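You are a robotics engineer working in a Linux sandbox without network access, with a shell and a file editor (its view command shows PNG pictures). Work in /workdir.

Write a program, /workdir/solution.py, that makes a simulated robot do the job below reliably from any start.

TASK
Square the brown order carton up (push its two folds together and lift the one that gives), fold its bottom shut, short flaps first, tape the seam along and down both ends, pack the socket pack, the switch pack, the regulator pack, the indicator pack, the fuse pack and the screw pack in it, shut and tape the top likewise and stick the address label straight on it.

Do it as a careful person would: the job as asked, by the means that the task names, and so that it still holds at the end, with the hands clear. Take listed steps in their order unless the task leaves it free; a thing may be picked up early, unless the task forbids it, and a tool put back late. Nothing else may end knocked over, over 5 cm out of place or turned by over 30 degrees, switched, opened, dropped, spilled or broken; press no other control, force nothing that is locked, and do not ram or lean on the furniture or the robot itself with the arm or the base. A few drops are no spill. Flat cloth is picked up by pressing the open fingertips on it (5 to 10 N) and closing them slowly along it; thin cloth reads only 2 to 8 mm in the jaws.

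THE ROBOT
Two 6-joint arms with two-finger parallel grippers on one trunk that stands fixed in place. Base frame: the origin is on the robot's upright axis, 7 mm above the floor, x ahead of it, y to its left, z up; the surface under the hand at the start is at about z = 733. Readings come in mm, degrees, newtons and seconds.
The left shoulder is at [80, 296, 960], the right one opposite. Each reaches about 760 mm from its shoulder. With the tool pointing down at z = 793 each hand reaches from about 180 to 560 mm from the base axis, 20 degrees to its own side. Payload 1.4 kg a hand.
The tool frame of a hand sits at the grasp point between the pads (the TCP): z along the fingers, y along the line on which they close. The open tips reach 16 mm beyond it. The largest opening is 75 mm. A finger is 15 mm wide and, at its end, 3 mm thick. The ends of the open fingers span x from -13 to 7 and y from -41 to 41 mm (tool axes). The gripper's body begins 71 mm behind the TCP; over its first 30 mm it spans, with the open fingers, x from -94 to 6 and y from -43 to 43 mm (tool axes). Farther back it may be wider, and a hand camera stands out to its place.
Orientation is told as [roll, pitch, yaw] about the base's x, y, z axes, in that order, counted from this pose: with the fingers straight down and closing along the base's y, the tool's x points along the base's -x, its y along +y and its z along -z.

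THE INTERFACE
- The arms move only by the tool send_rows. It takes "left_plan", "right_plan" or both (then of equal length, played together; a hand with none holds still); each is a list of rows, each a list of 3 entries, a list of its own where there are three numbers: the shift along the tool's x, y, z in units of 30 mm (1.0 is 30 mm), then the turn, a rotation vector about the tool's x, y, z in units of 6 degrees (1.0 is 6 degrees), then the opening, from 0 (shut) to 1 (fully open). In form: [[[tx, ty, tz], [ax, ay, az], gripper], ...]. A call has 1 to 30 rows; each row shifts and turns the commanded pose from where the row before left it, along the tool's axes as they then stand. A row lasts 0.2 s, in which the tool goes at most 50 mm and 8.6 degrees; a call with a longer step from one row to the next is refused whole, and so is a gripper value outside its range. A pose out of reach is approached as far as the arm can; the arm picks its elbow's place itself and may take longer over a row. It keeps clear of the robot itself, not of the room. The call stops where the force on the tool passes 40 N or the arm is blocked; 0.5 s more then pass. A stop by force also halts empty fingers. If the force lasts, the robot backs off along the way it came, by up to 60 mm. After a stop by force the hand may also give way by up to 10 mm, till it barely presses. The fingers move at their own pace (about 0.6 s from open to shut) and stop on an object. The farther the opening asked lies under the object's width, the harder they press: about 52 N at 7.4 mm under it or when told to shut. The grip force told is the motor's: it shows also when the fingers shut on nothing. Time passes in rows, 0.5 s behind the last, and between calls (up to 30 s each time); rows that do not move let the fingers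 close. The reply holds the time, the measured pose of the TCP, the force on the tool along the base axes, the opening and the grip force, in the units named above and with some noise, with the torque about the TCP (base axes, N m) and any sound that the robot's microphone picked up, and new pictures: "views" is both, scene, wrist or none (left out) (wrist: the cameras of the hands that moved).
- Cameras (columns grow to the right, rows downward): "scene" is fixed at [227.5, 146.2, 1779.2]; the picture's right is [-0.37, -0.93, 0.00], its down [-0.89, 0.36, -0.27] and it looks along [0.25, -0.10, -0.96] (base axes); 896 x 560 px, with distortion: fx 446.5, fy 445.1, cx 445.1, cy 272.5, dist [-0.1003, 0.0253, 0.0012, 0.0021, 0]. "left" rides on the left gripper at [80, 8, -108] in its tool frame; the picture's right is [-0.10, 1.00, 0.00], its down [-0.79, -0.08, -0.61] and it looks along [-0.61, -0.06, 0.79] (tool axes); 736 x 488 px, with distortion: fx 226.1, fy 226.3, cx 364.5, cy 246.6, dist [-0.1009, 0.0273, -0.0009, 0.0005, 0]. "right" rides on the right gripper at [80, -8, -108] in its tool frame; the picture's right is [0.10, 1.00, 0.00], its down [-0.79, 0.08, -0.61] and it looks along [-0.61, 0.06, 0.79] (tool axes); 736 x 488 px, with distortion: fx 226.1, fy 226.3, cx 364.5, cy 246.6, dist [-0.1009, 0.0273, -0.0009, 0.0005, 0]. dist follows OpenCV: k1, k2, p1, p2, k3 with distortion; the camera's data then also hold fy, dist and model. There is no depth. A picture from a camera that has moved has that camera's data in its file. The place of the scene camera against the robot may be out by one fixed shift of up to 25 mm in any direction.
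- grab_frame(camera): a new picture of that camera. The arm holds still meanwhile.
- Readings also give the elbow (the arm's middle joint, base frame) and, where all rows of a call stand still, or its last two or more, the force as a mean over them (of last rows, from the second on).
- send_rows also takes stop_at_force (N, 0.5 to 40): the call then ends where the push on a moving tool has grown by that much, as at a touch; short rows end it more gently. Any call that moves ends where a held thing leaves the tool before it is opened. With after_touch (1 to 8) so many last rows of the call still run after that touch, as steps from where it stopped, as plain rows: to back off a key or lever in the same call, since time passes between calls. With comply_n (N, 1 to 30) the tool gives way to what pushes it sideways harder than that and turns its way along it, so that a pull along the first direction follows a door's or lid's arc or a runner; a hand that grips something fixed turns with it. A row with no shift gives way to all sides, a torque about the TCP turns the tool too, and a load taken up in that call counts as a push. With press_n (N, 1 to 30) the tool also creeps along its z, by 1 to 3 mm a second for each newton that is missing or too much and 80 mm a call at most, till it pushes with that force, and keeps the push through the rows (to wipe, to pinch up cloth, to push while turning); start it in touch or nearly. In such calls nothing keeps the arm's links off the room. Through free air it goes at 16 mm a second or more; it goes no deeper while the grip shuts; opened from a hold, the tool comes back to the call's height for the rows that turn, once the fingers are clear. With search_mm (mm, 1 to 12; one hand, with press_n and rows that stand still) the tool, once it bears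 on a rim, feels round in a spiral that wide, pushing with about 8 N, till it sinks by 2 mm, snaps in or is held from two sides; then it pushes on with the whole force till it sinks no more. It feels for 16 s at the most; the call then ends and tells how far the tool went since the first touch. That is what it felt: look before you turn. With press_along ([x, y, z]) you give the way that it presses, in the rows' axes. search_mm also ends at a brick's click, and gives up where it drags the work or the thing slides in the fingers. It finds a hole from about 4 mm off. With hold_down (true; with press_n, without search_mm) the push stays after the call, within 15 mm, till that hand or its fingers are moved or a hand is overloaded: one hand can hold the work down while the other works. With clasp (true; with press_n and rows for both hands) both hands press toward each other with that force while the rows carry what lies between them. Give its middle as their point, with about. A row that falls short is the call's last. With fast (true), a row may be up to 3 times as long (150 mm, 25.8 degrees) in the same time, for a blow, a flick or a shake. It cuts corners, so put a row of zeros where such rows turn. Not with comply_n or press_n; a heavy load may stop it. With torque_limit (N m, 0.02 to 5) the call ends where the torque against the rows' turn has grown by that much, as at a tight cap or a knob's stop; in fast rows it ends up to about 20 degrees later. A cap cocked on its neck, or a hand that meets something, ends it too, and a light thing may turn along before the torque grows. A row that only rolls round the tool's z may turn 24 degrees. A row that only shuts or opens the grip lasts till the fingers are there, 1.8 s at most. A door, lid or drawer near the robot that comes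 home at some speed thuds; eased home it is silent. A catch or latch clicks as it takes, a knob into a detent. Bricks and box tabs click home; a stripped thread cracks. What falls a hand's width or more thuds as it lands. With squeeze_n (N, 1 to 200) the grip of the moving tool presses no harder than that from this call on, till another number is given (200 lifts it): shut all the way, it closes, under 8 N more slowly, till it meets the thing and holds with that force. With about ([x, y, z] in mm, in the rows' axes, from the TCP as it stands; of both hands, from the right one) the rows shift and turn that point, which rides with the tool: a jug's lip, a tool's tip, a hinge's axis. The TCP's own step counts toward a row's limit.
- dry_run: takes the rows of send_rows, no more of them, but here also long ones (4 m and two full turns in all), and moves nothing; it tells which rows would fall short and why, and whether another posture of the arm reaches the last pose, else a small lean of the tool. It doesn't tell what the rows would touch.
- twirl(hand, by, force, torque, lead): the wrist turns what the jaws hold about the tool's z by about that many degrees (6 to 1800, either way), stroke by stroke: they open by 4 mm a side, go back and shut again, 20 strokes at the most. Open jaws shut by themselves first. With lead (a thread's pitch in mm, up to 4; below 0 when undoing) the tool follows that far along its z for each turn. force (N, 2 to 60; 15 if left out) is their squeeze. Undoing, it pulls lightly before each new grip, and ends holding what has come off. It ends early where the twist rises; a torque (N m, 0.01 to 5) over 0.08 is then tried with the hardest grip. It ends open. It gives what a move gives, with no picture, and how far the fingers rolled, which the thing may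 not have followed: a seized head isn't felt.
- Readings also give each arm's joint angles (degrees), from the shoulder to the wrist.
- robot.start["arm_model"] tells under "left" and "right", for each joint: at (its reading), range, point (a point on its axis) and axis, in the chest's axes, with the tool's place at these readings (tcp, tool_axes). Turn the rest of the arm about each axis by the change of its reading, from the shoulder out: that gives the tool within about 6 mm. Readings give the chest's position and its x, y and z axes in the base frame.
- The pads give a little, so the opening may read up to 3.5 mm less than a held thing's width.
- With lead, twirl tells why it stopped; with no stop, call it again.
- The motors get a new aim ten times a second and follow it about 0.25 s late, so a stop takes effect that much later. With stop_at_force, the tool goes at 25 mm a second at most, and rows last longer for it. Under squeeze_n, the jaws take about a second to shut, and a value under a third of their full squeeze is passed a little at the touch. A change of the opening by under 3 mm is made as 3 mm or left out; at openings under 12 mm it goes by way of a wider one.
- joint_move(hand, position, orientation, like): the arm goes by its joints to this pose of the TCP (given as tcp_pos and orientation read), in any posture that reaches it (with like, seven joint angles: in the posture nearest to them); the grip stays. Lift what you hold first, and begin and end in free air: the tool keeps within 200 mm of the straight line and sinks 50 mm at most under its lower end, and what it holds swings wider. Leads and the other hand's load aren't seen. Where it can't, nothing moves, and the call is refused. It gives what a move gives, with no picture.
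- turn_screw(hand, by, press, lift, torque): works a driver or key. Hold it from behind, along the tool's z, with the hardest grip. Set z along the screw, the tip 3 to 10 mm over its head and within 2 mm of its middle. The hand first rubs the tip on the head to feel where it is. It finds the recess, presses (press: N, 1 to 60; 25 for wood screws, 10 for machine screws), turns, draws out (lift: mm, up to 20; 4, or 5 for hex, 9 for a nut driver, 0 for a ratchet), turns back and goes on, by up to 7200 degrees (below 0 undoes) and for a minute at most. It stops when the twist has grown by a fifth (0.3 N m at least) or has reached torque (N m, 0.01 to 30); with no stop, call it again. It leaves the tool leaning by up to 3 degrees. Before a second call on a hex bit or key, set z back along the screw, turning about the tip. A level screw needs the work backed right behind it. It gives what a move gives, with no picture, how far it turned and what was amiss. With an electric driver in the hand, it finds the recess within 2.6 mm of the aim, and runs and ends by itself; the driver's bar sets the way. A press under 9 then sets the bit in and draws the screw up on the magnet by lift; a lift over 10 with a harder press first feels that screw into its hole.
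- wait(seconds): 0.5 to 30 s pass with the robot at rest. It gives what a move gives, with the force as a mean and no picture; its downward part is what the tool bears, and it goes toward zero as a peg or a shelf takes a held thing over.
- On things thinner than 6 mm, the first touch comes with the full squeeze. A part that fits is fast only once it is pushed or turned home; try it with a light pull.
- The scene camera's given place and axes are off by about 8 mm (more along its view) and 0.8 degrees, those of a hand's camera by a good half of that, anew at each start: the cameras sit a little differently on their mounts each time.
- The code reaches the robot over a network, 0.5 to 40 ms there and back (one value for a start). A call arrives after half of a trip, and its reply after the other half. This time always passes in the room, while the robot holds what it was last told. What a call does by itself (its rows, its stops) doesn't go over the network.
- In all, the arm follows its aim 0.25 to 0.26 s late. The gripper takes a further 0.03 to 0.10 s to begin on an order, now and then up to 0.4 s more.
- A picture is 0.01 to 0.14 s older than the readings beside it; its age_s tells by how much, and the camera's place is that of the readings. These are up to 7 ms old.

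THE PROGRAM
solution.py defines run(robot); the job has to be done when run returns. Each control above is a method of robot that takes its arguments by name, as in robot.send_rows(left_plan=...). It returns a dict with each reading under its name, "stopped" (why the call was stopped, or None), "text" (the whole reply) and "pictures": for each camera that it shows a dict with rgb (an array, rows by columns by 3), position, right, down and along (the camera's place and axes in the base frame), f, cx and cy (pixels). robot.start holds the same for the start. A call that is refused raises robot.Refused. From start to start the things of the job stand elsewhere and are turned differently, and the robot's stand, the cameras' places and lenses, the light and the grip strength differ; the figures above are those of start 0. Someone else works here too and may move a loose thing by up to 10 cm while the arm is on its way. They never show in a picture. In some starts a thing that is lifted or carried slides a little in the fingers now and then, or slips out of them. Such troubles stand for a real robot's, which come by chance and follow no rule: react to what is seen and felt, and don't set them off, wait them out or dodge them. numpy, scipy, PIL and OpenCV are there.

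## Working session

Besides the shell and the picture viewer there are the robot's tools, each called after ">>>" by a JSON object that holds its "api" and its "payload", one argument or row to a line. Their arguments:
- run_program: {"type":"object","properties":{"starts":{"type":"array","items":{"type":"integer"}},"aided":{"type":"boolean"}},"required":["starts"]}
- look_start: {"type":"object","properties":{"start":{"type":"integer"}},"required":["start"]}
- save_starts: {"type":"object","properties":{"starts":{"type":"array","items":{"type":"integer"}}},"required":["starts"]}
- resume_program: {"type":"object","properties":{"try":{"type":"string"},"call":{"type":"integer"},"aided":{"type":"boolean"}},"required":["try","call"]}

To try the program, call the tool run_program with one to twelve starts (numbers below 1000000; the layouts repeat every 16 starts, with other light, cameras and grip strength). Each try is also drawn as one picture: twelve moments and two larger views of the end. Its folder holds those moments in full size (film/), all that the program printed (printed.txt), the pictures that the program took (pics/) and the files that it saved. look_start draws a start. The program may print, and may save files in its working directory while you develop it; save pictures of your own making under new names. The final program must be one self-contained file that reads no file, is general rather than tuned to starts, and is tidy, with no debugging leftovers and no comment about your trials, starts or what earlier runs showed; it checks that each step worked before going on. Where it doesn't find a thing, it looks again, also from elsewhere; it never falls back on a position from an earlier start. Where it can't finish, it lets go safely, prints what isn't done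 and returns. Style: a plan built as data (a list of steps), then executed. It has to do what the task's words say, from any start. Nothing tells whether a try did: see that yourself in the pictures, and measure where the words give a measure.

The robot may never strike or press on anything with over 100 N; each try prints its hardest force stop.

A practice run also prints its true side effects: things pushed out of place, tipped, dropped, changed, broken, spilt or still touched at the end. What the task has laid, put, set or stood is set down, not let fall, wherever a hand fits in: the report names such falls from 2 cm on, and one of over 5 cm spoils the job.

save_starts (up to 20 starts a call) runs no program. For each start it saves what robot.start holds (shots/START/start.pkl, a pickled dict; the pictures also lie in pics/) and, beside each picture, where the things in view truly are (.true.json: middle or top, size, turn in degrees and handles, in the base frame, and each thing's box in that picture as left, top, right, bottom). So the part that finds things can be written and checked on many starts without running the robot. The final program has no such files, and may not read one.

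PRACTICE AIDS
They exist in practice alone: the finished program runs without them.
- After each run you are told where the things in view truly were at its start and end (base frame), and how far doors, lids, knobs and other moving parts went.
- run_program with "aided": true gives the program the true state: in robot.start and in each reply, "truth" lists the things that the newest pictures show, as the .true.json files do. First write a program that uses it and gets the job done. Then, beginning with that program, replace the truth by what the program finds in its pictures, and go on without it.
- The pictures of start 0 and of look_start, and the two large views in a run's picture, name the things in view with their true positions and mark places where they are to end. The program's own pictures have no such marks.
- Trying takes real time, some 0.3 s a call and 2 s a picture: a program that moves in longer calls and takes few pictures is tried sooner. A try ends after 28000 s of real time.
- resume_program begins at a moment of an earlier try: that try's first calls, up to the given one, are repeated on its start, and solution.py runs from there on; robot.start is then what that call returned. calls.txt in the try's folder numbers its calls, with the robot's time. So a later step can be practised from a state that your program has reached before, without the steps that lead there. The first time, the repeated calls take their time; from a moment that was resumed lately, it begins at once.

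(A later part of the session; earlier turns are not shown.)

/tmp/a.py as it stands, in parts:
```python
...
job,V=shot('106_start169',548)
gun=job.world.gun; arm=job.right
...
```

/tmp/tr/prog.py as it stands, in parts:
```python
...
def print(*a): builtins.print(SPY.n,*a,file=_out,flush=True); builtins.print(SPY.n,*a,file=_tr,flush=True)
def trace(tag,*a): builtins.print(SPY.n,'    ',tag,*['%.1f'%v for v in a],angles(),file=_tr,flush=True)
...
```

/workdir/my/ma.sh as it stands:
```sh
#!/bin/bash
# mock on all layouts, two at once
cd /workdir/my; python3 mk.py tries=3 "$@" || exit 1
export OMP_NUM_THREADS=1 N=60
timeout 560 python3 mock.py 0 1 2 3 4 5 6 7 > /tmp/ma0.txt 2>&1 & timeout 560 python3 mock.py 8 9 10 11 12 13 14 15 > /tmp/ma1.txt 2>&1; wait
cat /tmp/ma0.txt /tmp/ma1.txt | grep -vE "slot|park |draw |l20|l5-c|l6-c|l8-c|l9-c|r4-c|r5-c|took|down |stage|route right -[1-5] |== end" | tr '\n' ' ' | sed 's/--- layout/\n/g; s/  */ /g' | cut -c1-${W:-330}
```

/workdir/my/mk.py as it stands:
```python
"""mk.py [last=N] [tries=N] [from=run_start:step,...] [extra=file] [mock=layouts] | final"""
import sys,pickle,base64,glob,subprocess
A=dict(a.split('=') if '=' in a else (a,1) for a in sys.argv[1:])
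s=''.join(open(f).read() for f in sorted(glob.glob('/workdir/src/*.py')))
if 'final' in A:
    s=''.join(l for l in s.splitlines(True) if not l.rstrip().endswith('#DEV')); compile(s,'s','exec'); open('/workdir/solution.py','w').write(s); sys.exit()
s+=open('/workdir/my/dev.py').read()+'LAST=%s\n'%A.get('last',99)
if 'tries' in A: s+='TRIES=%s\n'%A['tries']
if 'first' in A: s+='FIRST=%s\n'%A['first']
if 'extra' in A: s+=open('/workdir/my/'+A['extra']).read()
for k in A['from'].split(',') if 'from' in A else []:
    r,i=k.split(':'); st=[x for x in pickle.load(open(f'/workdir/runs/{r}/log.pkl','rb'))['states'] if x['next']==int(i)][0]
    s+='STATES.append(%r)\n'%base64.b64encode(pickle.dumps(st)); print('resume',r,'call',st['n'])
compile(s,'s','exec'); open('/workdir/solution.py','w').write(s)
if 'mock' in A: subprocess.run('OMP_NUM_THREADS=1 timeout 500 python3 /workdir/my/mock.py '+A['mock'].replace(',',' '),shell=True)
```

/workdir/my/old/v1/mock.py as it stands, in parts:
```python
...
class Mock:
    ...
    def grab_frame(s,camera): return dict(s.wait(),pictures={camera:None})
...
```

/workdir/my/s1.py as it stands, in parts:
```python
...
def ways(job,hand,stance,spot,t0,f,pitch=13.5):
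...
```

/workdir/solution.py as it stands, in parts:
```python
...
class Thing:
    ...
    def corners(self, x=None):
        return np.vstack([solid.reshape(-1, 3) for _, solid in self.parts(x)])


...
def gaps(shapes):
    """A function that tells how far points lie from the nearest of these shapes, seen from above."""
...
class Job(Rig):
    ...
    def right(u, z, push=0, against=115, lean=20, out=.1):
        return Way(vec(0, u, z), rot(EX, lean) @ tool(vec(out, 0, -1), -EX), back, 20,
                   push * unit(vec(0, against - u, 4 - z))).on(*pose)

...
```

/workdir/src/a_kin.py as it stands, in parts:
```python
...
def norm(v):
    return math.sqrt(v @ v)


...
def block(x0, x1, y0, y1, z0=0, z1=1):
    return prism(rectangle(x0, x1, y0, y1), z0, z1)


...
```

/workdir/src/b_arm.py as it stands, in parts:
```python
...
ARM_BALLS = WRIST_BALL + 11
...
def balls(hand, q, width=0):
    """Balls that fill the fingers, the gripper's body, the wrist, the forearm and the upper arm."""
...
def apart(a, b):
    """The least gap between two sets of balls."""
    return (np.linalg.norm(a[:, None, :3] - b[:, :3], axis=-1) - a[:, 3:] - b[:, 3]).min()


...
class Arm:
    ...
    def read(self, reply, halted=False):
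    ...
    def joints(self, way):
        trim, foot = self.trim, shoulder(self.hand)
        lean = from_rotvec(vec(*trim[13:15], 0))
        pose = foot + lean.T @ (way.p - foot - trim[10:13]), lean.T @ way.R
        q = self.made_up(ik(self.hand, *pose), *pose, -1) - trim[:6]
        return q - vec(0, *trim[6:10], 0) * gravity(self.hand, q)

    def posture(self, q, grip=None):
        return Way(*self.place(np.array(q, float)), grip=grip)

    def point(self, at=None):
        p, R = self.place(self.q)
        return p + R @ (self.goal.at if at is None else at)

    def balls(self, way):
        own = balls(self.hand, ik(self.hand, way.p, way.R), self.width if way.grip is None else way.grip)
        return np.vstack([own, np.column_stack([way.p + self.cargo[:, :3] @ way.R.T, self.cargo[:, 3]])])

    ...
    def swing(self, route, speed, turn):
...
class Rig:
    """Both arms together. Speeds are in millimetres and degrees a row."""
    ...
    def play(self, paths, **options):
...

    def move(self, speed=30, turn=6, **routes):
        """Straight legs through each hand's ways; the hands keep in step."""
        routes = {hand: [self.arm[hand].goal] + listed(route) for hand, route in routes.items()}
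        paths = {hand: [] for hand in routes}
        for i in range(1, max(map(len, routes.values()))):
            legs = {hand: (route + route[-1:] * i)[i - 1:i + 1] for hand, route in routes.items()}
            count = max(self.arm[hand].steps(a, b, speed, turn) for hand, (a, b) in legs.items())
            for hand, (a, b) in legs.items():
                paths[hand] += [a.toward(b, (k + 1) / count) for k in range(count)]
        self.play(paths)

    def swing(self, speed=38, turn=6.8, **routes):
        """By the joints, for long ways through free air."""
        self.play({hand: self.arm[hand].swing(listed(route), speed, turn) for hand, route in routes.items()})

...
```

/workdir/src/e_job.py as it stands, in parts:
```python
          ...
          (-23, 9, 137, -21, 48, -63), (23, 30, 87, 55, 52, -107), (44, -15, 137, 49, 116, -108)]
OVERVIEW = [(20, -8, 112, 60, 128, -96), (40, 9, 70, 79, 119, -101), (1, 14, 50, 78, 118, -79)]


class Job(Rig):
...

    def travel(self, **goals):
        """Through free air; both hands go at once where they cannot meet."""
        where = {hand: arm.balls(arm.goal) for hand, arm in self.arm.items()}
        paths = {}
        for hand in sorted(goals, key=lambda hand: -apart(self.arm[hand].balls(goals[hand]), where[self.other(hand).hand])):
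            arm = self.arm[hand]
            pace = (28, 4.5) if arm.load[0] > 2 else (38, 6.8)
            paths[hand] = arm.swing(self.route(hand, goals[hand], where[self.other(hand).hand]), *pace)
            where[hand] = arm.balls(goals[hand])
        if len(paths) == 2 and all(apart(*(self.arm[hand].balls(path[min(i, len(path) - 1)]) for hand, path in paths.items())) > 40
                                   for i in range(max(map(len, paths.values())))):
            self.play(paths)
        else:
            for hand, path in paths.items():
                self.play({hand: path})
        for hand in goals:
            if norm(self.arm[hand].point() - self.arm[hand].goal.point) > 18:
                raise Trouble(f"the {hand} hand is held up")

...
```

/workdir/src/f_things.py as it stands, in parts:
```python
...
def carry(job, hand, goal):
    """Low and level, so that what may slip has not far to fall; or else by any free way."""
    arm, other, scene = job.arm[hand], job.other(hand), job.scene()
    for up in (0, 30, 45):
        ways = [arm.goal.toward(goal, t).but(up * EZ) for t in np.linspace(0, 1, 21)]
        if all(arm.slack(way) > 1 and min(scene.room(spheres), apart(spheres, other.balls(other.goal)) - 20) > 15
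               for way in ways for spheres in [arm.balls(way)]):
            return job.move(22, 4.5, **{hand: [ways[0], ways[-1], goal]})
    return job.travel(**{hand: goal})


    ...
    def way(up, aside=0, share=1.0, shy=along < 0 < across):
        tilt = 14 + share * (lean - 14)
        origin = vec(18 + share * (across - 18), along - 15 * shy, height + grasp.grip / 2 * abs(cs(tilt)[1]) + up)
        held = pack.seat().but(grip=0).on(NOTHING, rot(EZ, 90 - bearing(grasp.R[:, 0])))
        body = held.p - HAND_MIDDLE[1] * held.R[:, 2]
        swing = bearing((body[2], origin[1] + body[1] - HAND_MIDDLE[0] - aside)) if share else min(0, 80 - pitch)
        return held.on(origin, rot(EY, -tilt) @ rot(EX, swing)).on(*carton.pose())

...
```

>>> {"api": "run_program", "payload": {
  "starts": [245],
  "aided": true
}}

```text
start 245: the program ran to its end; ended at 106 s after 57 calls; force stops 0; side effects: none; picture: runs/124_start245/film.png
truly, at the start (base frame, mm): brown order carton middle [426.0, 162.0, 750.0], turned -88.0 degrees; socket pack middle [473.0, 557.0, 770.0], turned 34.0 degrees; brown order carton inside top [379.0, 161.0, 826.0], turned -88.0 degrees; switch pack middle [337.0, 404.0, 770.0], turned -160.0 degrees; regulator pack middle [625.0, 460.0, 769.0], turned 81.0 degrees; indicator pack middle [448.0, 366.0, 762.0], turned -151.0 degrees; fuse pack middle [607.0, 355.0, 764.0], turned 84.0 degrees; screw pack middle [641.0, 280.0, 763.0], turned 57.0 degrees; address label middle [515.0, -336.0, 823.0], turned -105.0 degrees; brown order carton back bottom flap middle [339.0, 10.0, 759.0], turned to 0.0 degrees (shut 90.0, open 0.0); brown order carton right bottom flap middle [344.0, -25.0, 752.0], turned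 to -0.0 degrees (shut 90.0, open 0.0); brown order carton front bottom flap middle [335.0, 160.0, 750.0], turned to 0.0 degrees (shut 90.0, open 0.0); brown order carton left bottom flap middle [338.0, 195.0, 756.0], turned to 0.0 degrees (shut 90.0, open 0.0); brown order carton back wall middle [430.0, 13.0, 759.0], turned to 178.0 degrees (shut 90.0, open 0.0); brown order carton left wall middle [425.0, 198.0, 756.0], turned to 2.0 degrees (shut 90.0, open 0.0); brown order carton left top flap middle [513.0, 200.0, 756.0], turned to 0.0 degrees (shut 90.0, open 0.0)
truly, at the end (base frame, mm): brown order carton middle [426.0, 162.0, 750.0], turned -88.0 degrees; socket pack middle [473.0, 557.0, 770.0], turned 34.0 degrees; brown order carton inside top [379.0, 161.0, 826.0], turned -88.0 degrees; switch pack middle [337.0, 404.0, 770.0], turned -160.0 degrees; regulator pack middle [625.0, 460.0, 769.0], turned 81.0 degrees; indicator pack middle [448.0, 366.0, 762.0], turned -151.0 degrees; fuse pack middle [607.0, 355.0, 764.0], turned 84.0 degrees; screw pack middle [641.0, 280.0, 763.0], turned 57.0 degrees; address label middle [515.0, -336.0, 823.0], turned -105.0 degrees; red tape gun middle [390.0, -395.0, 777.0], turned -75.0 degrees; label feeder middle [540.0, -343.0, 785.0], turned -105.0 degrees; brown order carton right bottom flap middle [344.0, -25.0, 752.0], turned to -0.0 degrees (shut 90.0, open 0.0); brown order carton back bottom flap middle [339.0, 10.0, 759.0], turned to 0.0 degrees (shut 90.0, open 0.0); brown order carton back wall middle [430.0, 13.0, 759.0], turned to 178.0 degrees (shut 90.0, open 0.0); brown order carton back top flap middle [522.0, 15.0, 759.0], turned to 0.0 degrees (shut 90.0, open 0.0)
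truly, parts that move: brown order carton back bottom flap turns from 90 (shut) to 0 (open) degrees: 0 at the start, 0 to 0 on the way, 0 at the end; brown order carton right bottom flap turns from 90 (shut) to 0 (open) degrees: -0 at the start, -0 to -0 on the way, -0 at the end; brown order carton front bottom flap turns from 90 (shut) to 0 (open) degrees: 0 at the start, 0 to 0 on the way, 0 at the end; brown order carton left bottom flap turns from 90 (shut) to 0 (open) degrees: 0 at the start, 0 to 0 on the way, 0 at the end; brown order carton back wall turns from 90 (shut) to 0 (open) degrees: 178 at the start, 178 to 178 on the way, 178 at the end; brown order carton left wall turns from 90 (shut) to 0 (open) degrees: 2 at the start, 2 to 2 on the way, 2 at the end; brown order carton left top flap turns from 90 (shut) to 0 (open) degrees: 0 at the start, 0 to 0 on the way, 0 at the end; brown order carton front top flap turns from 90 (shut) to 0 (open) degrees: 0 at the start, 0 to 0 on the way, 0 at the end
```

```bash
cd /workdir && cp my/old/final117.py solution.py; d=$(ls -d runs/*_start245 | tail -1); echo $d; cut -c1-200 $d/out.txt | tail -24
```

```text
runs/124_start245
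0 == 0 survey the table t0 real 0
29   gauge [2 -3 -1 1] corner [222 800 6] station [425 30 0] [0 -0 -0] [1 0 0] [-0 -2 -0] [0 1 1] [-1 0 -0] [1 0 0] [0 1 0] [1 0 -1] [-1 -0 -0]
29 == 1 move the tape gun aside t49 real 91
29   park [352 -315 285]
34    took tape gun miss [0 2 1] width 21.8 held err [1 -2 0]
36    row 0 25 [-2 -1 -4] [0 1 -2] [([571.0, -143.0, 868.0], 1), ([540.0, -343.0, 785.0], 0)] [-0.12, 0.36, 0.07]
38    row 3 25 [-3 -3 -3] [0 1 -2] [([551.0, -181.0, 871.0], 1), ([540.0, -343.0, 785.0], 0)] [-0.07, 0.41, 0.0]
40    row 6 25 [0 0 -2] [0 1 -1] [([532.0, -215.0, 874.0], 1), ([540.0, -343.0, 785.0], 0)] [0.05, 0.37, 0.02]
42    row 9 25 [-1 1 -2] [1 1 -1] [([507.0, -253.0, 874.0], 1), ([540.0, -343.0, 785.0], 0)] [0.08, 0.32, 0.05]
44    row 12 25 [-4 -0 -1] [-0 -0 -1] [([476.0, -292.0, 874.0], 1), ([540.0, -343.0, 785.0], 0)] [0.18, 0.31, 0.03]
46    row 15 25 [-4 0 -1] [1 0 -1] [([446.0, -327.0, 874.0], 1), ([540.0, -343.0, 785.0], 0)] [0.26, 0.3, 0.03]
48    row 18 25 [-4 1 -2] [0 0 0] [([414.0, -360.0, 874.0], 1), ([540.0, -343.0, 785.0], 0)] [0.27, 0.21, 0.04]
50    row 21 25 [-4 -0 1] [0 0 0] [([390.0, -383.0, 861.0], 1), ([540.0, -343.0, 785.0], 0)] [0.3, 0.25, 0.03]
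52    row 24 25 [-7 -0 -1] [0 0 0] [([388.0, -383.0, 845.0], 1), ([540.0, -343.0, 785.0], 0)] [0.32, 0.28, 0.0]
53    down [-5 -2 -0] held err [5 0 -3]
57 == end t106 real 140
```

```bash
cd /workdir && ls my/mockx.py 2>/dev/null; cat > my/x_cross.py <<'E'
import sys as _sys
def _cross(job,paths,old=Rig.play,**k):
    W=job.world
    if W.gun.holder and 'right' in paths:
        gap=gaps([W.feeder.corners()]); B=[job.right.balls(w)[ARM_BALLS:] for w in paths['right']]
        over=[(i,(b[m,2]-b[m,3]).min()-W.level-75) for i,b in enumerate(B) for m in [gap(b[:,:3])<b[:,3]] if m.any()]
        if over: print('  X',_sys._getframe(2).f_code.co_name[:2]+_sys._getframe(3).f_code.co_name[:2],'%d-%d/%d'%(over[0][0],over[-1][0],len(B)),'h%d'%over[0][1])
    return old(job,paths,**k)
Rig.play=_cross
E
W=420 timeout 570 bash my/ma.sh extra=x_cross.py | sed 's/[0-9]* !route [a-z]* -\?[0-9]* ([^)]*) \[[^]]*\] \[[^]]*\]//g; s/ X / /g'; cp my/old/final117.py solution.py; sed -n 135,204p src/b_arm.py
```

```text
my/mockx.py

 0 
 1 11 trap 13-21/47 h217 11 trca 36-37/49 h180 25 trap 10-19/46 h124 25 trca 36-37/49 h180 
 2 11 trap 9-30/45 h58 11 trca 22-38/48 h205 25 trap 11-31/42 h123 25 trca 22-38/48 h205 
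 3 
 4 1 moca 6-19/27 h24 11 trap 9-20/33 h75 25 trap 12-21/41 h87 27 moca 6-19/27 h25 
 5 1 moca 10-24/28 h22  11 trap 0-23/33 h17 25 trap 0-21/40 h19 27 moca 2-16/28 h22 
 6 25 moca 22-26/35 h47 
 7 1 moca 5-17/36 h24 11 trap 5-22/29 h100 15 !near r6-carton -14 25 trap 7-22/29 h163 27 moca 17-29/36 h25 
 8  
 9 1 moca 3-13/18 h24 11 trap 4-34/57 h45 11 trca 33-59/65 h304 25 trap 4-32/59 h39 25 trca 26-65/72 h175 27 moca 3-13/18 h25 
 10 1 trca 8-26/33 h29 11 trap 5-12/26 h53  25 trap 5-13/25 h114 27 trca 5-23/33 h63 
 11 1 moca 6-11/25 h23  27 moca 12-17/25 h23 
 12 1 moca 3-14/34 h24 11 trap 8-18/27 h193 11 trca 25-34/39 h129 25 trap 8-18/30 h193 27 moca 18-29/34 h25 
 13 1 moca 4-17/23 h25  11 trap 6-22/30 h124 25 trap 6-23/35 h123 27 moca 4-17/23 h25 
 14 1 moca 7-22/29 h25 11 trap 7-18/32 h120 25 trap 7-19/37 h120 27 moca 5-20/29 h25 
 15 1 moca 10-25/30 h25 11 trap 5-21/36 h109 13 !near r18-label feeder 1 14 !near r18-label feeder 1  25 trap 6-35/43 h73 27 moca 3-18/30 h25 
    def posture(self, q, grip=None):
        return Way(*self.place(np.array(q, float)), grip=grip)

    def point(self, at=None):
        p, R = self.place(self.q)
        return p + R @ (self.goal.at if at is None else at)

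    def balls(self, way):
        own = balls(self.hand, ik(self.hand, way.p, way.R), self.width if way.grip is None else way.grip)
        return np.vstack([own, np.column_stack([way.p + self.cargo[:, :3] @ way.R.T, self.cargo[:, 3]])])

    def leeway(self, q, grip):
        """How far the hand stays from where the robot would stop it for its own body's sake."""
        return GUARD.room(balls(self.hand, q, self.width if grip is None else grip)[:WRIST_BALL + 3])

    def slack(self, way):
        """How far the joints stay from their limits, and the hand from the body.
        The more there is to make up for, the farther the elbow has to stay from straight."""
        q, offset = self.joints(way), self.trim[3]
        q = np.array([q + self.strain(q, way), q, q + self.trim[:6], q - vec(0, 0, 8 * max(0, offset - 2), 0, 0, 0)])
        low = (q - Q_LOW) / (1, 1, max(2, -offset - 2), 1, 1, 1)
        return min(low.min(), (Q_MAX - q).min(), self.leeway(q[0], way.grip))

    def strain(self, q, way):
        """How far the command has to lie beyond the goal to give its push and carry the load."""
        weight, middle = self.load
        torque = joint_torques(self.hand, q, way.force, way.at) + joint_torques(self.hand, q, EZ * weight, middle)
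        return torque / STIFFNESS * (1 + FLEX)

    def aims(self, ways):
        aims = [ik(self.hand, *self.sent)]
        worst = (0,)  #DEV
        for way in ways:
            q = self.joints(way)
            self.lead = np.clip(self.lead + 3 * (q - self.q_goal), -FRICTION, FRICTION)
            self.q_goal, self.goal = q, way
            wanted = q + self.strain(q, way) + self.lead
            aims.append(np.clip(wanted, Q_LOW, Q_MAX))
            worst = max(worst, (abs(aims[-1] - wanted).max(), tuple(wanted.round()), tuple(way.point.round())))  #DEV
        if worst[0] > .5: print('  !limit', self.hand, *map(np.array, worst[1:]))  #DEV
        return aims

    def stride(self, qa, qb):
        """The length of a step, as a share of the longest row."""
        (p, R), (r, S) = fk(self.hand, qa), fk(self.hand, qb)
        return max(norm(p - r) / 46, angle(R, S) / 8)

    def row(self, q, grip):
        (p0, R0), (p, R) = self.sent, fk(self.hand, q)
        self.sent = p, R
        self.grip = self.grip if grip is None else grip
        return [(R0.T @ (p - p0) / 30).tolist(), (rotvec(R0.T @ R) / 6).tolist(), float(np.clip(self.grip / 75, 0, 1))]

    def steps(self, a, b, speed, turn):
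        strain = self.strain(self.joints(b), b) - self.strain(self.joints(a), a)
        far = max(norm(b.p - a.p), norm(b.point - a.p - a.R @ b.at))
        pushing = abs(strain / vec(1, 1, 1, 3, 3, 3)).max()
        return max(1, math.ceil(max(far / speed, angle(a.R, b.R) / turn) + pushing))

    def swing(self, route, speed, turn):
        path = []
        for a, b in zip([self.goal] + route, route):
            qa, qb = self.joints(a), self.joints(b)
            ways = [self.posture(q) for q in np.linspace(qa, qb, 13)]
            pace = max(max(norm(u.p - v.p) / speed, angle(u.R, v.R) / turn) for u, v in zip(ways, ways[1:]))
            path += [self.posture(q, b.grip) for q in np.linspace(qa, qb, math.ceil(12 * pace) + 1)[1:-1]] + [b]
        return [way.but(grip=None) if i < 2 and (way.grip or 0) > self.grip else way
                for i, way in enumerate(path[:-1])] + path[-1:]
```

```bash
cd /workdir && diff -rq src my/old/src117; python3 - <<'E'
def sub(f,a,b):
    s=open(f).read(); assert s.count(a)==1,(f,a,s.count(a)); open(f,'w').write(s.replace(a,b))
sub('src/b_arm.py','''    def move(self, speed=30, turn=6, **routes):
        """Straight legs through each hand's ways; the hands keep in step."""''','''    def straight(self, speed, turn, **routes):
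        """Paths in straight legs through each hand's ways; the hands keep in step."""''')
sub('src/b_arm.py','''for k in range(count)]
        self.play(paths)
''','''for k in range(count)]
        return paths

    def move(self, speed=30, turn=6, **routes):
        self.play(self.straight(speed, turn, **routes))
''')
sub('src/e_job.py','''    def travel(self, **goals):
        """Through free air; both hands go at once where they cannot meet."""''','''    def crossing(self, hand, path):
        """The numbers of those ways of a path at which the tape gun hangs low over the feeder."""
        world, arm = self.world, self.arm[hand]
        if world.gun.holder is not arm:
            return []
        gap, cargoes = gaps([world.feeder.corners()]), np.array([arm.balls(way)[ARM_BALLS:] for way in path])
        low = (gap(cargoes[..., :3]) < cargoes[..., 3]) & (cargoes[..., 2] < world.level + 230)
        return list(np.flatnonzero(low.any(1)))

    def convey(self, hand, path):
        """Plays a path. The tape gun may sag in the jaws, so it crosses the feeder in short stages;
        if its nose is held back there, it eases off and crosses higher."""
        arm, over, done = self.arm[hand], self.crossing(hand, path), 0
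        for stop in over[1::2]:
            self.play({hand: path[done:stop]})
            done, nose = stop, arm.cargo[-1, :3]
            lags = [norm((way.p + way.R @ nose - arm.point(nose))[:2]) for way in path[:stop]]
            trace('nose', stop, round(lags[-1]))  #DEV
            if lags[-1] > 30:
                print("The tape gun touched the label feeder.")
                back, beyond = max(0, np.argmin(lags) - 1), min(over[-1] + 1, len(path) - 1)
                high = [arm.posture(arm.joints(way) - (0, 20, 0, 0, 0, 0)) for way in path[back:beyond + 1]]
                return self.swing(*GUN_PACE, **{hand: [path[back], *high, *path[beyond:]]})
        return self.play({hand: path[done:]})

    def travel(self, **goals):
        """Through free air; both hands go at once where they cannot meet."""''')
sub('src/e_job.py','''pace = (28, 4.5) if''','''pace = GUN_PACE if''')
sub('src/e_job.py','''(1, 14, 50, 78, 118, -79)]
''','''(1, 14, 50, 78, 118, -79)]
GUN_PACE = 28, 4.5
''')
sub('src/e_job.py','''        if len(paths) == 2 and all(apart(*(self.arm[hand].balls(path[min(i, len(path) - 1)]) for hand, path in paths.items())) > 40
                                   for i in range(max(map(len, paths.values())))):
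            self.play(paths)
        else:
            for hand, path in paths.items():
                self.play({hand: path})
''','''        both = len(paths) == 2 and not any(itertools.starmap(self.crossing, paths.items()))
        if both and all(apart(*(self.arm[hand].balls(path[min(i, len(path) - 1)]) for hand, path in paths.items())) > 40
                        for i in range(max(map(len, paths.values())))):
            self.play(paths)
        else:
            for hand, path in paths.items():
                self.convey(hand, path)
''')
sub('src/f_things.py','''return job.move(22, 4.5, **{hand: [ways[0], ways[-1], goal]})''','''return job.convey(hand, job.straight(22, 4.5, **{hand: [ways[0], ways[-1], goal]})[hand])''')
E
cat > my/x_low.py <<'E'
def _carry(job,hand,goal,old=carry):
    f=job.world.feeder; f.build=lambda:[(None,block(-33,85,-60,60,0,20))]
    try: return old(job,hand,goal)
    finally: f.build=feeder_shape
carry=_carry
def after(job):
    for t in job.robot.grab_frame(camera='scene')['truth']+job.robot.grab_frame(camera='right')['truth']:
        if 'feeder' in t['name']: print('FEEDER',t['centre'],t['yaw'])
E
python3 my/mk.py last=1 tries=2 extra=x_low.py mock=5,10 | tail; python3 my/mk.py last=1 tries=2 extra=x_low.py
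```

```text
--- layout 5
1   park [376 -300 276]
end == end t71 real 0Traceback (most recent call last):
  File "/workdir/my/mock.py", line 46, in <module>
    try: run(Mock())
         ~~~^^^^^^^^
  File "/workdir/solution.py", line 2467, in run
    after(job)
    ~~~~~^^^^^
  File "/workdir/solution.py", line 2479, in after
    for t in job.robot.grab_frame(camera='scene')['truth']+job.robot.grab_frame(camera='right')['truth']:
             ~~~~~~~~~~~~~~~~~~~~^^^^^^^^^^^^^^^^
  File "/workdir/solution.py", line 2394, in call
    r=getattr(s.robot,name)(**kw); s.n+=1; s.last=r
      ~~~~~~~^^^^^^^^^^^^^^
AttributeError: 'Mock' object has no attribute 'grab_frame'
```

```bash
cd /workdir && grep -c "convey" src/e_job.py src/f_things.py && sed -i '/^def after/,$d' my/x_low.py && python3 my/mk.py last=1 tries=2 extra=x_low.py mock=5,10 | tail -6
```

```text
src/e_job.py:2
src/f_things.py:1
--- layout 5
1   park [376 -300 276]
end == end t71 real 0
--- layout 10
1   park [428 -378 228]
end == end t73 real 0
```

>>> {"api": "run_program", "payload": {
  "starts": [260,261,263,265,268,271],
  "aided": true
}}

```text
start 260: the program ran to its end; ended at 105 s after 43 calls; force stops 0; side effects: none; picture: runs/125_start260/film.png
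truly, at the start (base frame, mm): socket pack middle [414.0, 599.0, 770.0], turned -114.0 degrees; brown order carton inside top [517.0, 253.0, 827.0], turned -163.0 degrees; switch pack middle [410.0, 461.0, 770.0], turned -144.0 degrees; regulator pack middle [407.0, 361.0, 769.0], turned -30.0 degrees; indicator pack middle [584.0, 443.0, 762.0], turned -123.0 degrees; fuse pack middle [288.0, 394.0, 764.0], turned 74.0 degrees; screw pack middle [615.0, 565.0, 763.0], turned 155.0 degrees; address label middle [543.0, -354.0, 823.0], turned -100.0 degrees; brown order carton right top flap middle [378.0, 71.0, 753.0], turned to -0.0 degrees (shut 90.0, open 0.0); brown order carton back top flap middle [413.0, 77.0, 759.0], turned to 0.0 degrees (shut 90.0, open 0.0); brown order carton right wall middle [353.0, 155.0, 753.0], turned to 2.0 degrees (shut 90.0, open 0.0); brown order carton back wall middle [386.0, 165.0, 759.0], turned to 178.0 degrees (shut 90.0, open 0.0); brown order carton right bottom flap middle [328.0, 239.0, 753.0], turned to -0.0 degrees (shut 90.0, open 0.0); brown order carton back bottom flap middle [360.0, 253.0, 759.0], turned to 0.0 degrees (shut 90.0, open 0.0); brown order carton front top flap middle [556.0, 120.0, 750.0], turned to 0.0 degrees (shut 90.0, open 0.0); red tape gun middle [517.0, -149.0, 777.0], turned 3.0 degrees
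truly, at the end (base frame, mm): socket pack middle [414.0, 599.0, 770.0], turned -114.0 degrees; brown order carton inside top [517.0, 253.0, 827.0], turned -163.0 degrees; switch pack middle [410.0, 461.0, 770.0], turned -144.0 degrees; regulator pack middle [407.0, 361.0, 769.0], turned -30.0 degrees; indicator pack middle [584.0, 443.0, 762.0], turned -123.0 degrees; fuse pack middle [288.0, 394.0, 764.0], turned 74.0 degrees; screw pack middle [615.0, 565.0, 763.0], turned 155.0 degrees; address label middle [543.0, -354.0, 823.0], turned -100.0 degrees; red tape gun middle [362.0, -399.0, 777.0], turned -96.0 degrees; label feeder middle [568.0, -358.0, 786.0], turned -100.0 degrees; brown order carton back top flap middle [413.0, 77.0, 759.0], turned to 0.0 degrees (shut 90.0, open 0.0)
truly, parts that move: brown order carton right top flap turns from 90 (shut) to 0 (open) degrees: -0 at the start, -0 to -0 on the way, -0 at the end; brown order carton back top flap turns from 90 (shut) to 0 (open) degrees: 0 at the start, 0 to 0 on the way, 0 at the end; brown order carton right wall turns from 90 (shut) to 0 (open) degrees: 2 at the start, 2 to 2 on the way, 2 at the end; brown order carton back wall turns from 90 (shut) to 0 (open) degrees: 178 at the start, 178 to 178 on the way, 178 at the end; brown order carton right bottom flap turns from 90 (shut) to 0 (open) degrees: -0 at the start, -0 to -0 on the way, -0 at the end; brown order carton back bottom flap turns from 90 (shut) to 0 (open) degrees: 0 at the start, 0 to 0 on the way, 0 at the end; brown order carton front top flap turns from 90 (shut) to 0 (open) degrees: 0 at the start, 0 to 0 on the way, 0 at the end; brown order carton front bottom flap turns from 90 (shut) to 0 (open) degrees: 0 at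 the start, 0 to 0 on the way, 0 at the end

start 261: the program ran to its end; ended at 104 s after 42 calls; force stops 0; side effects: none; picture: runs/125_start261/film.png
truly, at the start (base frame, mm): brown order carton middle [426.0, 163.0, 750.0], turned -88.0 degrees; socket pack middle [473.0, 557.0, 770.0], turned 34.0 degrees; brown order carton inside top [379.0, 161.0, 826.0], turned -88.0 degrees; switch pack middle [337.0, 404.0, 770.0], turned -160.0 degrees; regulator pack middle [625.0, 460.0, 769.0], turned 81.0 degrees; indicator pack middle [448.0, 366.0, 762.0], turned -150.0 degrees; fuse pack middle [607.0, 355.0, 764.0], turned 84.0 degrees; screw pack middle [641.0, 280.0, 763.0], turned 57.0 degrees; address label middle [515.0, -336.0, 823.0], turned -105.0 degrees; brown order carton back bottom flap middle [339.0, 10.0, 759.0], turned to 0.0 degrees (shut 90.0, open 0.0); brown order carton front bottom flap middle [335.0, 160.0, 750.0], turned to 0.0 degrees (shut 90.0, open 0.0); brown order carton back wall middle [430.0, 13.0, 759.0], turned to 178.0 degrees (shut 90.0, open 0.0); brown order carton left bottom flap middle [338.0, 195.0, 756.0], turned to 0.0 degrees (shut 90.0, open 0.0); brown order carton left wall middle [425.0, 198.0, 756.0], turned to 2.0 degrees (shut 90.0, open 0.0); brown order carton back top flap middle [522.0, 15.0, 759.0], turned to 0.0 degrees (shut 90.0, open 0.0); brown order carton front top flap middle [517.0, 165.0, 750.0], turned to 0.0 degrees (shut 90.0, open 0.0)
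truly, at the end (base frame, mm): brown order carton middle [426.0, 163.0, 750.0], turned -88.0 degrees; socket pack middle [473.0, 557.0, 770.0], turned 34.0 degrees; brown order carton inside top [379.0, 161.0, 826.0], turned -88.0 degrees; switch pack middle [337.0, 404.0, 770.0], turned -160.0 degrees; regulator pack middle [625.0, 460.0, 769.0], turned 81.0 degrees; indicator pack middle [448.0, 366.0, 762.0], turned -150.0 degrees; fuse pack middle [607.0, 355.0, 764.0], turned 84.0 degrees; screw pack middle [641.0, 280.0, 763.0], turned 57.0 degrees; address label middle [515.0, -336.0, 823.0], turned -105.0 degrees; red tape gun middle [398.0, -403.0, 777.0], turned -73.0 degrees; label feeder middle [540.0, -343.0, 785.0], turned -105.0 degrees; brown order carton back bottom flap middle [339.0, 10.0, 759.0], turned to 0.0 degrees (shut 90.0, open 0.0); brown order carton back wall middle [430.0, 13.0, 759.0], turned to 178.0 degrees (shut 90.0, open 0.0); brown order carton back top flap middle [522.0, 15.0, 759.0], turned to 0.0 degrees (shut 90.0, open 0.0)
truly, parts that move: brown order carton back bottom flap turns from 90 (shut) to 0 (open) degrees: 0 at the start, 0 to 0 on the way, 0 at the end; brown order carton front bottom flap turns from 90 (shut) to 0 (open) degrees: 0 at the start, 0 to 0 on the way, 0 at the end; brown order carton back wall turns from 90 (shut) to 0 (open) degrees: 178 at the start, 178 to 178 on the way, 178 at the end; brown order carton left bottom flap turns from 90 (shut) to 0 (open) degrees: 0 at the start, 0 to 0 on the way, 0 at the end; brown order carton left wall turns from 90 (shut) to 0 (open) degrees: 2 at the start, 2 to 2 on the way, 2 at the end; brown order carton back top flap turns from 90 (shut) to 0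 (open) degrees: 0 at the start, 0 to 0 on the way, 0 at the end; brown order carton front top flap turns from 90 (shut) to 0 (open) degrees: 0 at the start, 0 to 0 on the way, 0 at the end; brown order carton left top flap turns from 90 (shut) to 0 (open) degrees: 0 at the start, 0 to 0 on the way, 0 at the end

start 263: the program ran to its end; ended at 109 s after 43 calls; force stops 0; side effects: none; picture: runs/125_start263/film.png
truly, at the start (base frame, mm): brown order carton middle [314.0, 146.0, 734.0], turned -55.0 degrees; socket pack middle [158.0, 512.0, 754.0], turned -73.0 degrees; brown order carton inside top [276.0, 119.0, 811.0], turned -55.0 degrees; switch pack middle [406.0, 405.0, 754.0], turned -135.0 degrees; regulator pack middle [310.0, 585.0, 753.0], turned 178.0 degrees; indicator pack middle [225.0, 329.0, 746.0], turned -134.0 degrees; fuse pack middle [532.0, 191.0, 748.0], turned 92.0 degrees; screw pack middle [502.0, 482.0, 747.0], turned 4.0 degrees; address label middle [589.0, -313.0, 808.0], turned -112.0 degrees; brown order carton back bottom flap middle [327.0, -29.0, 743.0], turned to 0.0 degrees (shut 90.0, open 0.0); brown order carton front bottom flap middle [240.0, 93.0, 734.0], turned to 0.0 degrees (shut 90.0, open 0.0); brown order carton back wall middle [401.0, 24.0, 743.0], turned to 178.0 degrees (shut 90.0, open 0.0); brown order carton left bottom flap middle [222.0, 124.0, 741.0], turned to 0.0 degrees (shut 90.0, open 0.0); brown order carton left wall middle [294.0, 175.0, 741.0], turned to 2.0 degrees (shut 90.0, open 0.0); brown order carton back top flap middle [475.0, 77.0, 743.0], turned to 0.0 degrees (shut 90.0, open 0.0); brown order carton front top flap middle [389.0, 199.0, 734.0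], turned to 0.0 degrees (shut 90.0, open 0.0)
truly, at the end (base frame, mm): brown order carton middle [314.0, 146.0, 734.0], turned -55.0 degrees; socket pack middle [158.0, 512.0, 754.0], turned -73.0 degrees; brown order carton inside top [276.0, 119.0, 811.0], turned -55.0 degrees; switch pack middle [406.0, 405.0, 754.0], turned -135.0 degrees; regulator pack middle [310.0, 585.0, 753.0], turned 178.0 degrees; indicator pack middle [225.0, 329.0, 746.0], turned -134.0 degrees; fuse pack middle [532.0, 191.0, 748.0], turned 92.0 degrees; screw pack middle [502.0, 482.0, 747.0], turned 4.0 degrees; address label middle [589.0, -313.0, 808.0], turned -112.0 degrees; red tape gun middle [386.0, -468.0, 761.0], turned -131.0 degrees; label feeder middle [613.0, -323.0, 770.0], turned -112.0 degrees; brown order carton back bottom flap middle [327.0, -29.0, 743.0], turned to 0.0 degrees (shut 90.0, open 0.0); brown order carton back wall middle [401.0, 24.0, 743.0], turned to 178.0 degrees (shut 90.0, open 0.0)
truly, parts that move: brown order carton back bottom flap turns from 90 (shut) to 0 (open) degrees: 0 at the start, 0 to 0 on the way, 0 at the end; brown order carton front bottom flap turns from 90 (shut) to 0 (open) degrees: 0 at the start, 0 to 0 on the way, 0 at the end; brown order carton back wall turns from 90 (shut) to 0 (open) degrees: 178 at the start, 178 to 178 on the way, 178 at the end; brown order carton left bottom flap turns from 90 (shut) to 0 (open) degrees: 0 at the start, 0 to 0 on the way, 0 at the end; brown order carton left wall turns from 90 (shut) to 0 (open) degrees: 2 at the start, 2 to 2 on the way, 2 at the end; brown order carton back top flap turns from 90 (shut) to 0 (open) degrees: 0 at the start, 0 to 0 on the way, 0 at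 the end; brown order carton front top flap turns from 90 (shut) to 0 (open) degrees: 0 at the start, 0 to 0 on the way, 0 at the end; brown order carton left top flap turns from 90 (shut) to 0 (open) degrees: 0 at the start, 0 to 0 on the way, 0 at the end

start 265: the program ran to its end; ended at 104 s after 42 calls; force stops 0; side effects: none; picture: runs/125_start265/film.png
truly, at the start (base frame, mm): brown order carton middle [393.0, 2.0, 735.0], turned -93.0 degrees; socket pack middle [305.0, 208.0, 755.0], turned -88.0 degrees; brown order carton inside top [346.0, 5.0, 811.0], turned -93.0 degrees; switch pack middle [317.0, 401.0, 755.0], turned 124.0 degrees; regulator pack middle [598.0, 79.0, 754.0], turned 57.0 degrees; indicator pack middle [490.0, 281.0, 747.0], turned 145.0 degrees; fuse pack middle [420.0, 174.0, 749.0], turned -61.0 degrees; screw pack middle [608.0, 161.0, 748.0], turned -24.0 degrees; address label middle [438.0, -506.0, 808.0], turned -93.0 degrees; brown order carton back bottom flap middle [293.0, -142.0, 744.0], turned to 0.0 degrees (shut 90.0, open 0.0); brown order carton left bottom flap middle [308.0, 42.0, 741.0], turned to 0.0 degrees (shut 90.0, open 0.0); brown order carton front bottom flap middle [302.0, 7.0, 735.0], turned to 0.0 degrees (shut 90.0, open 0.0); brown order carton right bottom flap middle [295.0, -178.0, 737.0], turned to -0.0 degrees (shut 90.0, open 0.0); brown order carton left wall middle [395.0, 37.0, 741.0], turned to 2.0 degrees (shut 90.0, open 0.0); brown order carton back wall middle [384.0, -148.0, 744.0], turned to 178.0 degrees (shut 90.0, open 0.0); brown order carton right wall middle [382.0, -183.0, 737.0], turned to 2.0 degrees (shut 90.0, open 0.0)
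truly, at the end (base frame, mm): brown order carton middle [393.0, 2.0, 735.0], turned -93.0 degrees; socket pack middle [305.0, 208.0, 755.0], turned -88.0 degrees; brown order carton inside top [346.0, 5.0, 811.0], turned -93.0 degrees; switch pack middle [317.0, 401.0, 755.0], turned 124.0 degrees; regulator pack middle [598.0, 79.0, 754.0], turned 57.0 degrees; indicator pack middle [490.0, 281.0, 747.0], turned 145.0 degrees; fuse pack middle [420.0, 174.0, 749.0], turned -61.0 degrees; screw pack middle [608.0, 161.0, 748.0], turned -24.0 degrees; address label middle [438.0, -506.0, 808.0], turned -93.0 degrees; red tape gun middle [277.0, -622.0, 762.0], turned 1.0 degrees; label feeder middle [464.0, -508.0, 770.0], turned -93.0 degrees
truly, parts that move: brown order carton back bottom flap turns from 90 (shut) to 0 (open) degrees: 0 at the start, 0 to 0 on the way, 0 at the end; brown order carton left bottom flap turns from 90 (shut) to 0 (open) degrees: 0 at the start, 0 to 0 on the way, 0 at the end; brown order carton front bottom flap turns from 90 (shut) to 0 (open) degrees: 0 at the start, 0 to 0 on the way, 0 at the end; brown order carton right bottom flap turns from 90 (shut) to 0 (open) degrees: -0 at the start, -0 to -0 on the way, -0 at the end; brown order carton left wall turns from 90 (shut) to 0 (open) degrees: 2 at the start, 2 to 2 on the way, 2 at the end; brown order carton back wall turns from 90 (shut) to 0 (open) degrees: 178 at the start, 178 to 178 on the way, 178 at the end; brown order carton right wall turns from 90 (shut) to 0 (open) degrees: 2 at the start, 2 to 2 on the way, 2 at the end; brown order carton right top flap turns from 90 (shut) to 0 (open) degrees: -0 at the start, -0 to -0 on the way, -0 at the end

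start 268: the program ran to its end; ended at 101 s after 40 calls; force stops 0; side effects: none; picture: runs/125_start268/film.png
truly, at the start (base frame, mm): brown order carton middle [356.0, 48.0, 746.0], turned -82.0 degrees; socket pack middle [352.0, 236.0, 766.0], turned 82.0 degrees; brown order carton inside top [310.0, 41.0, 823.0], turned -82.0 degrees; switch pack middle [345.0, 477.0, 766.0], turned -52.0 degrees; regulator pack middle [481.0, 269.0, 765.0], turned -144.0 degrees; indicator pack middle [505.0, 407.0, 758.0], turned 131.0 degrees; fuse pack middle [632.0, 131.0, 760.0], turned -121.0 degrees; screw pack middle [595.0, 282.0, 759.0], turned 53.0 degrees; address label middle [628.0, -435.0, 819.0], turned -87.0 degrees; brown order carton back bottom flap middle [286.0, -113.0, 755.0], turned to 0.0 degrees (shut 90.0, open 0.0); brown order carton front bottom flap middle [266.0, 35.0, 746.0], turned to 0.0 degrees (shut 90.0, open 0.0); brown order carton back wall middle [377.0, -101.0, 755.0], turned to 178.0 degrees (shut 90.0, open 0.0); brown order carton left bottom flap middle [265.0, 71.0, 753.0], turned to 0.0 degrees (shut 90.0, open 0.0); brown order carton left wall middle [352.0, 83.0, 753.0], turned to 2.0 degrees (shut 90.0, open 0.0); brown order carton back top flap middle [467.0, -88.0, 755.0], turned to 0.0 degrees (shut 90.0, open 0.0); brown order carton front top flap middle [447.0, 60.0, 746.0], turned to 0.0 degrees (shut 90.0, open 0.0)
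truly, at the end (base frame, mm): brown order carton middle [356.0, 48.0, 746.0], turned -82.0 degrees; socket pack middle [352.0, 236.0, 766.0], turned 82.0 degrees; brown order carton inside top [310.0, 41.0, 823.0], turned -82.0 degrees; switch pack middle [345.0, 477.0, 766.0], turned -52.0 degrees; regulator pack middle [481.0, 269.0, 765.0], turned -144.0 degrees; indicator pack middle [505.0, 407.0, 758.0], turned 131.0 degrees; fuse pack middle [632.0, 131.0, 760.0], turned -121.0 degrees; screw pack middle [595.0, 282.0, 759.0], turned 53.0 degrees; address label middle [628.0, -435.0, 819.0], turned -87.0 degrees; red tape gun middle [481.0, -444.0, 773.0], turned 78.0 degrees; label feeder middle [653.0, -433.0, 782.0], turned -87.0 degrees; brown order carton right bottom flap middle [295.0, -147.0, 749.0], turned to -0.0 degrees (shut 90.0, open 0.0); brown order carton back top flap middle [467.0, -88.0, 755.0], turned to 0.0 degrees (shut 90.0, open 0.0); brown order carton back wall middle [377.0, -101.0, 755.0], turned to 178.0 degrees (shut 90.0, open 0.0); brown order carton back bottom flap middle [286.0, -113.0, 755.0], turned to 0.0 degrees (shut 90.0, open 0.0)
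truly, parts that move: brown order carton back bottom flap turns from 90 (shut) to 0 (open) degrees: 0 at the start, 0 to 0 on the way, 0 at the end; brown order carton front bottom flap turns from 90 (shut) to 0 (open) degrees: 0 at the start, 0 to 0 on the way, 0 at the end; brown order carton back wall turns from 90 (shut) to 0 (open) degrees: 178 at the start, 178 to 178 on the way, 178 at the end; brown order carton left bottom flap turns from 90 (shut) to 0 (open) degrees: 0 at the start, 0 to 0 on the way, 0 at the end; brown order carton left wall turns from 90 (shut) to 0 (open) degrees: 2 at the start, 2 to 2 on the way, 2 at the end; brown order carton back top flap turns from 90 (shut) to 0 (open) degrees: 0 at the start, 0 to 0 on the way, 0 at the end; brown order carton front top flap turns from 90 (shut) to 0 (open) degrees: 0 at the start, 0 to 0 on the way, 0 at the end; brown order carton left top flap turns from 90 (shut) to 0 (open) degrees: 0 at the start, 0 to 0 on the way, 0 at the end

start 271: the program ran to its end; ended at 107 s after 43 calls; force stops 0; side effects: none; picture: runs/125_start271/film.png
truly, at the start (base frame, mm): brown order carton middle [382.0, 189.0, 744.0], turned -46.0 degrees; socket pack middle [372.0, 440.0, 764.0], turned -16.0 degrees; brown order carton inside top [348.0, 156.0, 821.0], turned -46.0 degrees; switch pack middle [262.0, 466.0, 764.0], turned 74.0 degrees; regulator pack middle [414.0, 578.0, 763.0], turned -13.0 degrees; indicator pack middle [479.0, 477.0, 756.0], turned 143.0 degrees; fuse pack middle [529.0, 336.0, 758.0], turned 17.0 degrees; screw pack middle [584.0, 464.0, 757.0], turned 50.0 degrees; address label middle [469.0, -323.0, 817.0], turned -95.0 degrees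; brown order carton front bottom flap middle [317.0, 125.0, 744.0], turned to 0.0 degrees (shut 90.0, open 0.0); brown order carton back bottom flap middle [421.0, 18.0, 753.0], turned to 0.0 degrees (shut 90.0, open 0.0); brown order carton left bottom flap middle [295.0, 153.0, 750.0], turned to 0.0 degrees (shut 90.0, open 0.0); brown order carton left wall middle [357.0, 214.0, 750.0], turned to 2.0 degrees (shut 90.0, open 0.0); brown order carton back wall middle [487.0, 82.0, 753.0], turned to 178.0 degrees (shut 90.0, open 0.0); brown order carton left top flap middle [420.0, 275.0, 750.0], turned to 0.0 degrees (shut 90.0, open 0.0); brown order carton front top flap middle [447.0, 253.0, 744.0], turned to 0.0 degrees (shut 90.0, open 0.0)
truly, at the end (base frame, mm): brown order carton middle [382.0, 189.0, 744.0], turned -46.0 degrees; socket pack middle [372.0, 440.0, 764.0], turned -16.0 degrees; brown order carton inside top [348.0, 156.0, 821.0], turned -46.0 degrees; switch pack middle [262.0, 466.0, 764.0], turned 74.0 degrees; regulator pack middle [414.0, 578.0, 763.0], turned -13.0 degrees; indicator pack middle [479.0, 477.0, 756.0], turned 143.0 degrees; fuse pack middle [529.0, 336.0, 758.0], turned 17.0 degrees; screw pack middle [584.0, 464.0, 757.0], turned 50.0 degrees; address label middle [469.0, -323.0, 817.0], turned -95.0 degrees; red tape gun middle [329.0, -398.0, 771.0], turned -108.0 degrees; label feeder middle [495.0, -325.0, 780.0], turned -95.0 degrees; brown order carton back bottom flap middle [421.0, 18.0, 753.0], turned to 0.0 degrees (shut 90.0, open 0.0); brown order carton back wall middle [487.0, 82.0, 753.0], turned to 178.0 degrees (shut 90.0, open 0.0)
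truly, parts that move: brown order carton front bottom flap turns from 90 (shut) to 0 (open) degrees: 0 at the start, 0 to 0 on the way, 0 at the end; brown order carton back bottom flap turns from 90 (shut) to 0 (open) degrees: 0 at the start, 0 to 0 on the way, 0 at the end; brown order carton left bottom flap turns from 90 (shut) to 0 (open) degrees: 0 at the start, 0 to 0 on the way, 0 at the end; brown order carton left wall turns from 90 (shut) to 0 (open) degrees: 2 at the start, 2 to 2 on the way, 2 at the end; brown order carton back wall turns from 90 (shut) to 0 (open) degrees: 178 at the start, 178 to 178 on the way, 178 at the end; brown order carton left top flap turns from 90 (shut) to 0 (open) degrees: 0 at the start, 0 to 0 on the way, 0 at the end; brown order carton front top flap turns from 90 (shut) to 0 (open) degrees: 0 at the start, 0 to 0 on the way, 0 at the end; brown order carton back top flap turns from 90 (shut) to 0 (open) degrees: 0 at the start, 0 to 0 on the way, 0 at the end
```

```bash
cd /workdir && cp my/old/final117.py solution.py; n=$(ls runs | tail -1 | cut -d_ -f1); for d in runs/${n}_*; do echo "$d: $(grep -v '== \|gauge\|park' $d/trace.txt | cut -d' ' -f2- | sed 's/lw.*//' | tr '\n' ';' | sed 's/  */ /g' | cut -c1-420)"; done
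```

```text
runs/125_start260:  see tape [424 -169 4] d [-1 1 0] 0.43 err [1 2 1] ; reach -0.3 1.4 1.3 ; took tape gun miss [-1 1 1] width 21.8 held err [-1 2 3]; nose 6.0 3.0 ; nose 8.0 40.0 ;The tape gun touched the label feeder.; down [2 -3 -1] held err [-0 2 0]; see tape [353 -302 -95] d [-1 1 1] 0.43 err [2 1 1] ;
runs/125_start261:  see tape [507 -172 15] d [2 2 0] 0.34 err [3 3 1] ; reach -1.8 0.7 2.1 ; took tape gun miss [-1 1 2] width 21.8 held err [2 1 1]; nose 9.0 12.0 ; nose 11.0 55.0 ;The tape gun touched the label feeder.; down [3 -10 5] held err [6 -1 2]; see tape [350 -321 -74] d [-5 5 2] 0.47 err [1 -1 0] ;
runs/125_start263:  see tape [402 -143 6] d [-1 1 0] 0.45 err [1 4 0] ; reach -0.8 0.5 1.2 ; took tape gun miss [-1 0 1] width 21.8 held err [-0 3 2]; nose 6.0 13.0 ; nose 8.0 52.0 ;The tape gun touched the label feeder.; down [-1 -3 2] held err [-1 1 1]; see tape [437 -382 -132] d [-2 2 0] 0.48 err [3 1 -1] ;
runs/125_start265:  see tape [275 -370 -4] d [-4 0 -0] 0.42 err [-3 2 -0] ; reach -1.8 0.8 0.3 ; took tape gun miss [-2 1 -0] width 22.0 held err [-5 2 -1]; nose 3.0 7.0 ; nose 5.0 38.0 ;The tape gun touched the label feeder.; down [-1 0 1] held err [-4 0 -1]; see tape [174 -645 -0] d [3 1 -0] 0.51 err [-1 2 -0] ;
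runs/125_start268:  see tape [400 -266 -4] d [-0 1 -0] 0.47 err [1 2 1] ; reach -0.1 0.3 1.6 ; took tape gun miss [-0 0 2] width 21.8 held err [0 2 2]; down [2 -1 3] held err [-1 0 2]; see tape [480 -543 78] d [-1 0 -1] 0.46 err [-1 -1 -0] ;
runs/125_start271:  see tape [444 -146 17] d [-1 0 -0] 0.45 err [-1 3 0] ; reach -0.1 1.4 2.2 ; took tape gun miss [-1 1 2] width 21.8 held err [-0 0 3]; nose 10.0 9.0 ; nose 12.0 45.0 ;The tape gun touched the label feeder.; down [-0 -6 2] held err [1 1 3]; see tape [340 -305 -108] d [-0 2 0] 0.44 err [1 0 -0] ;
```

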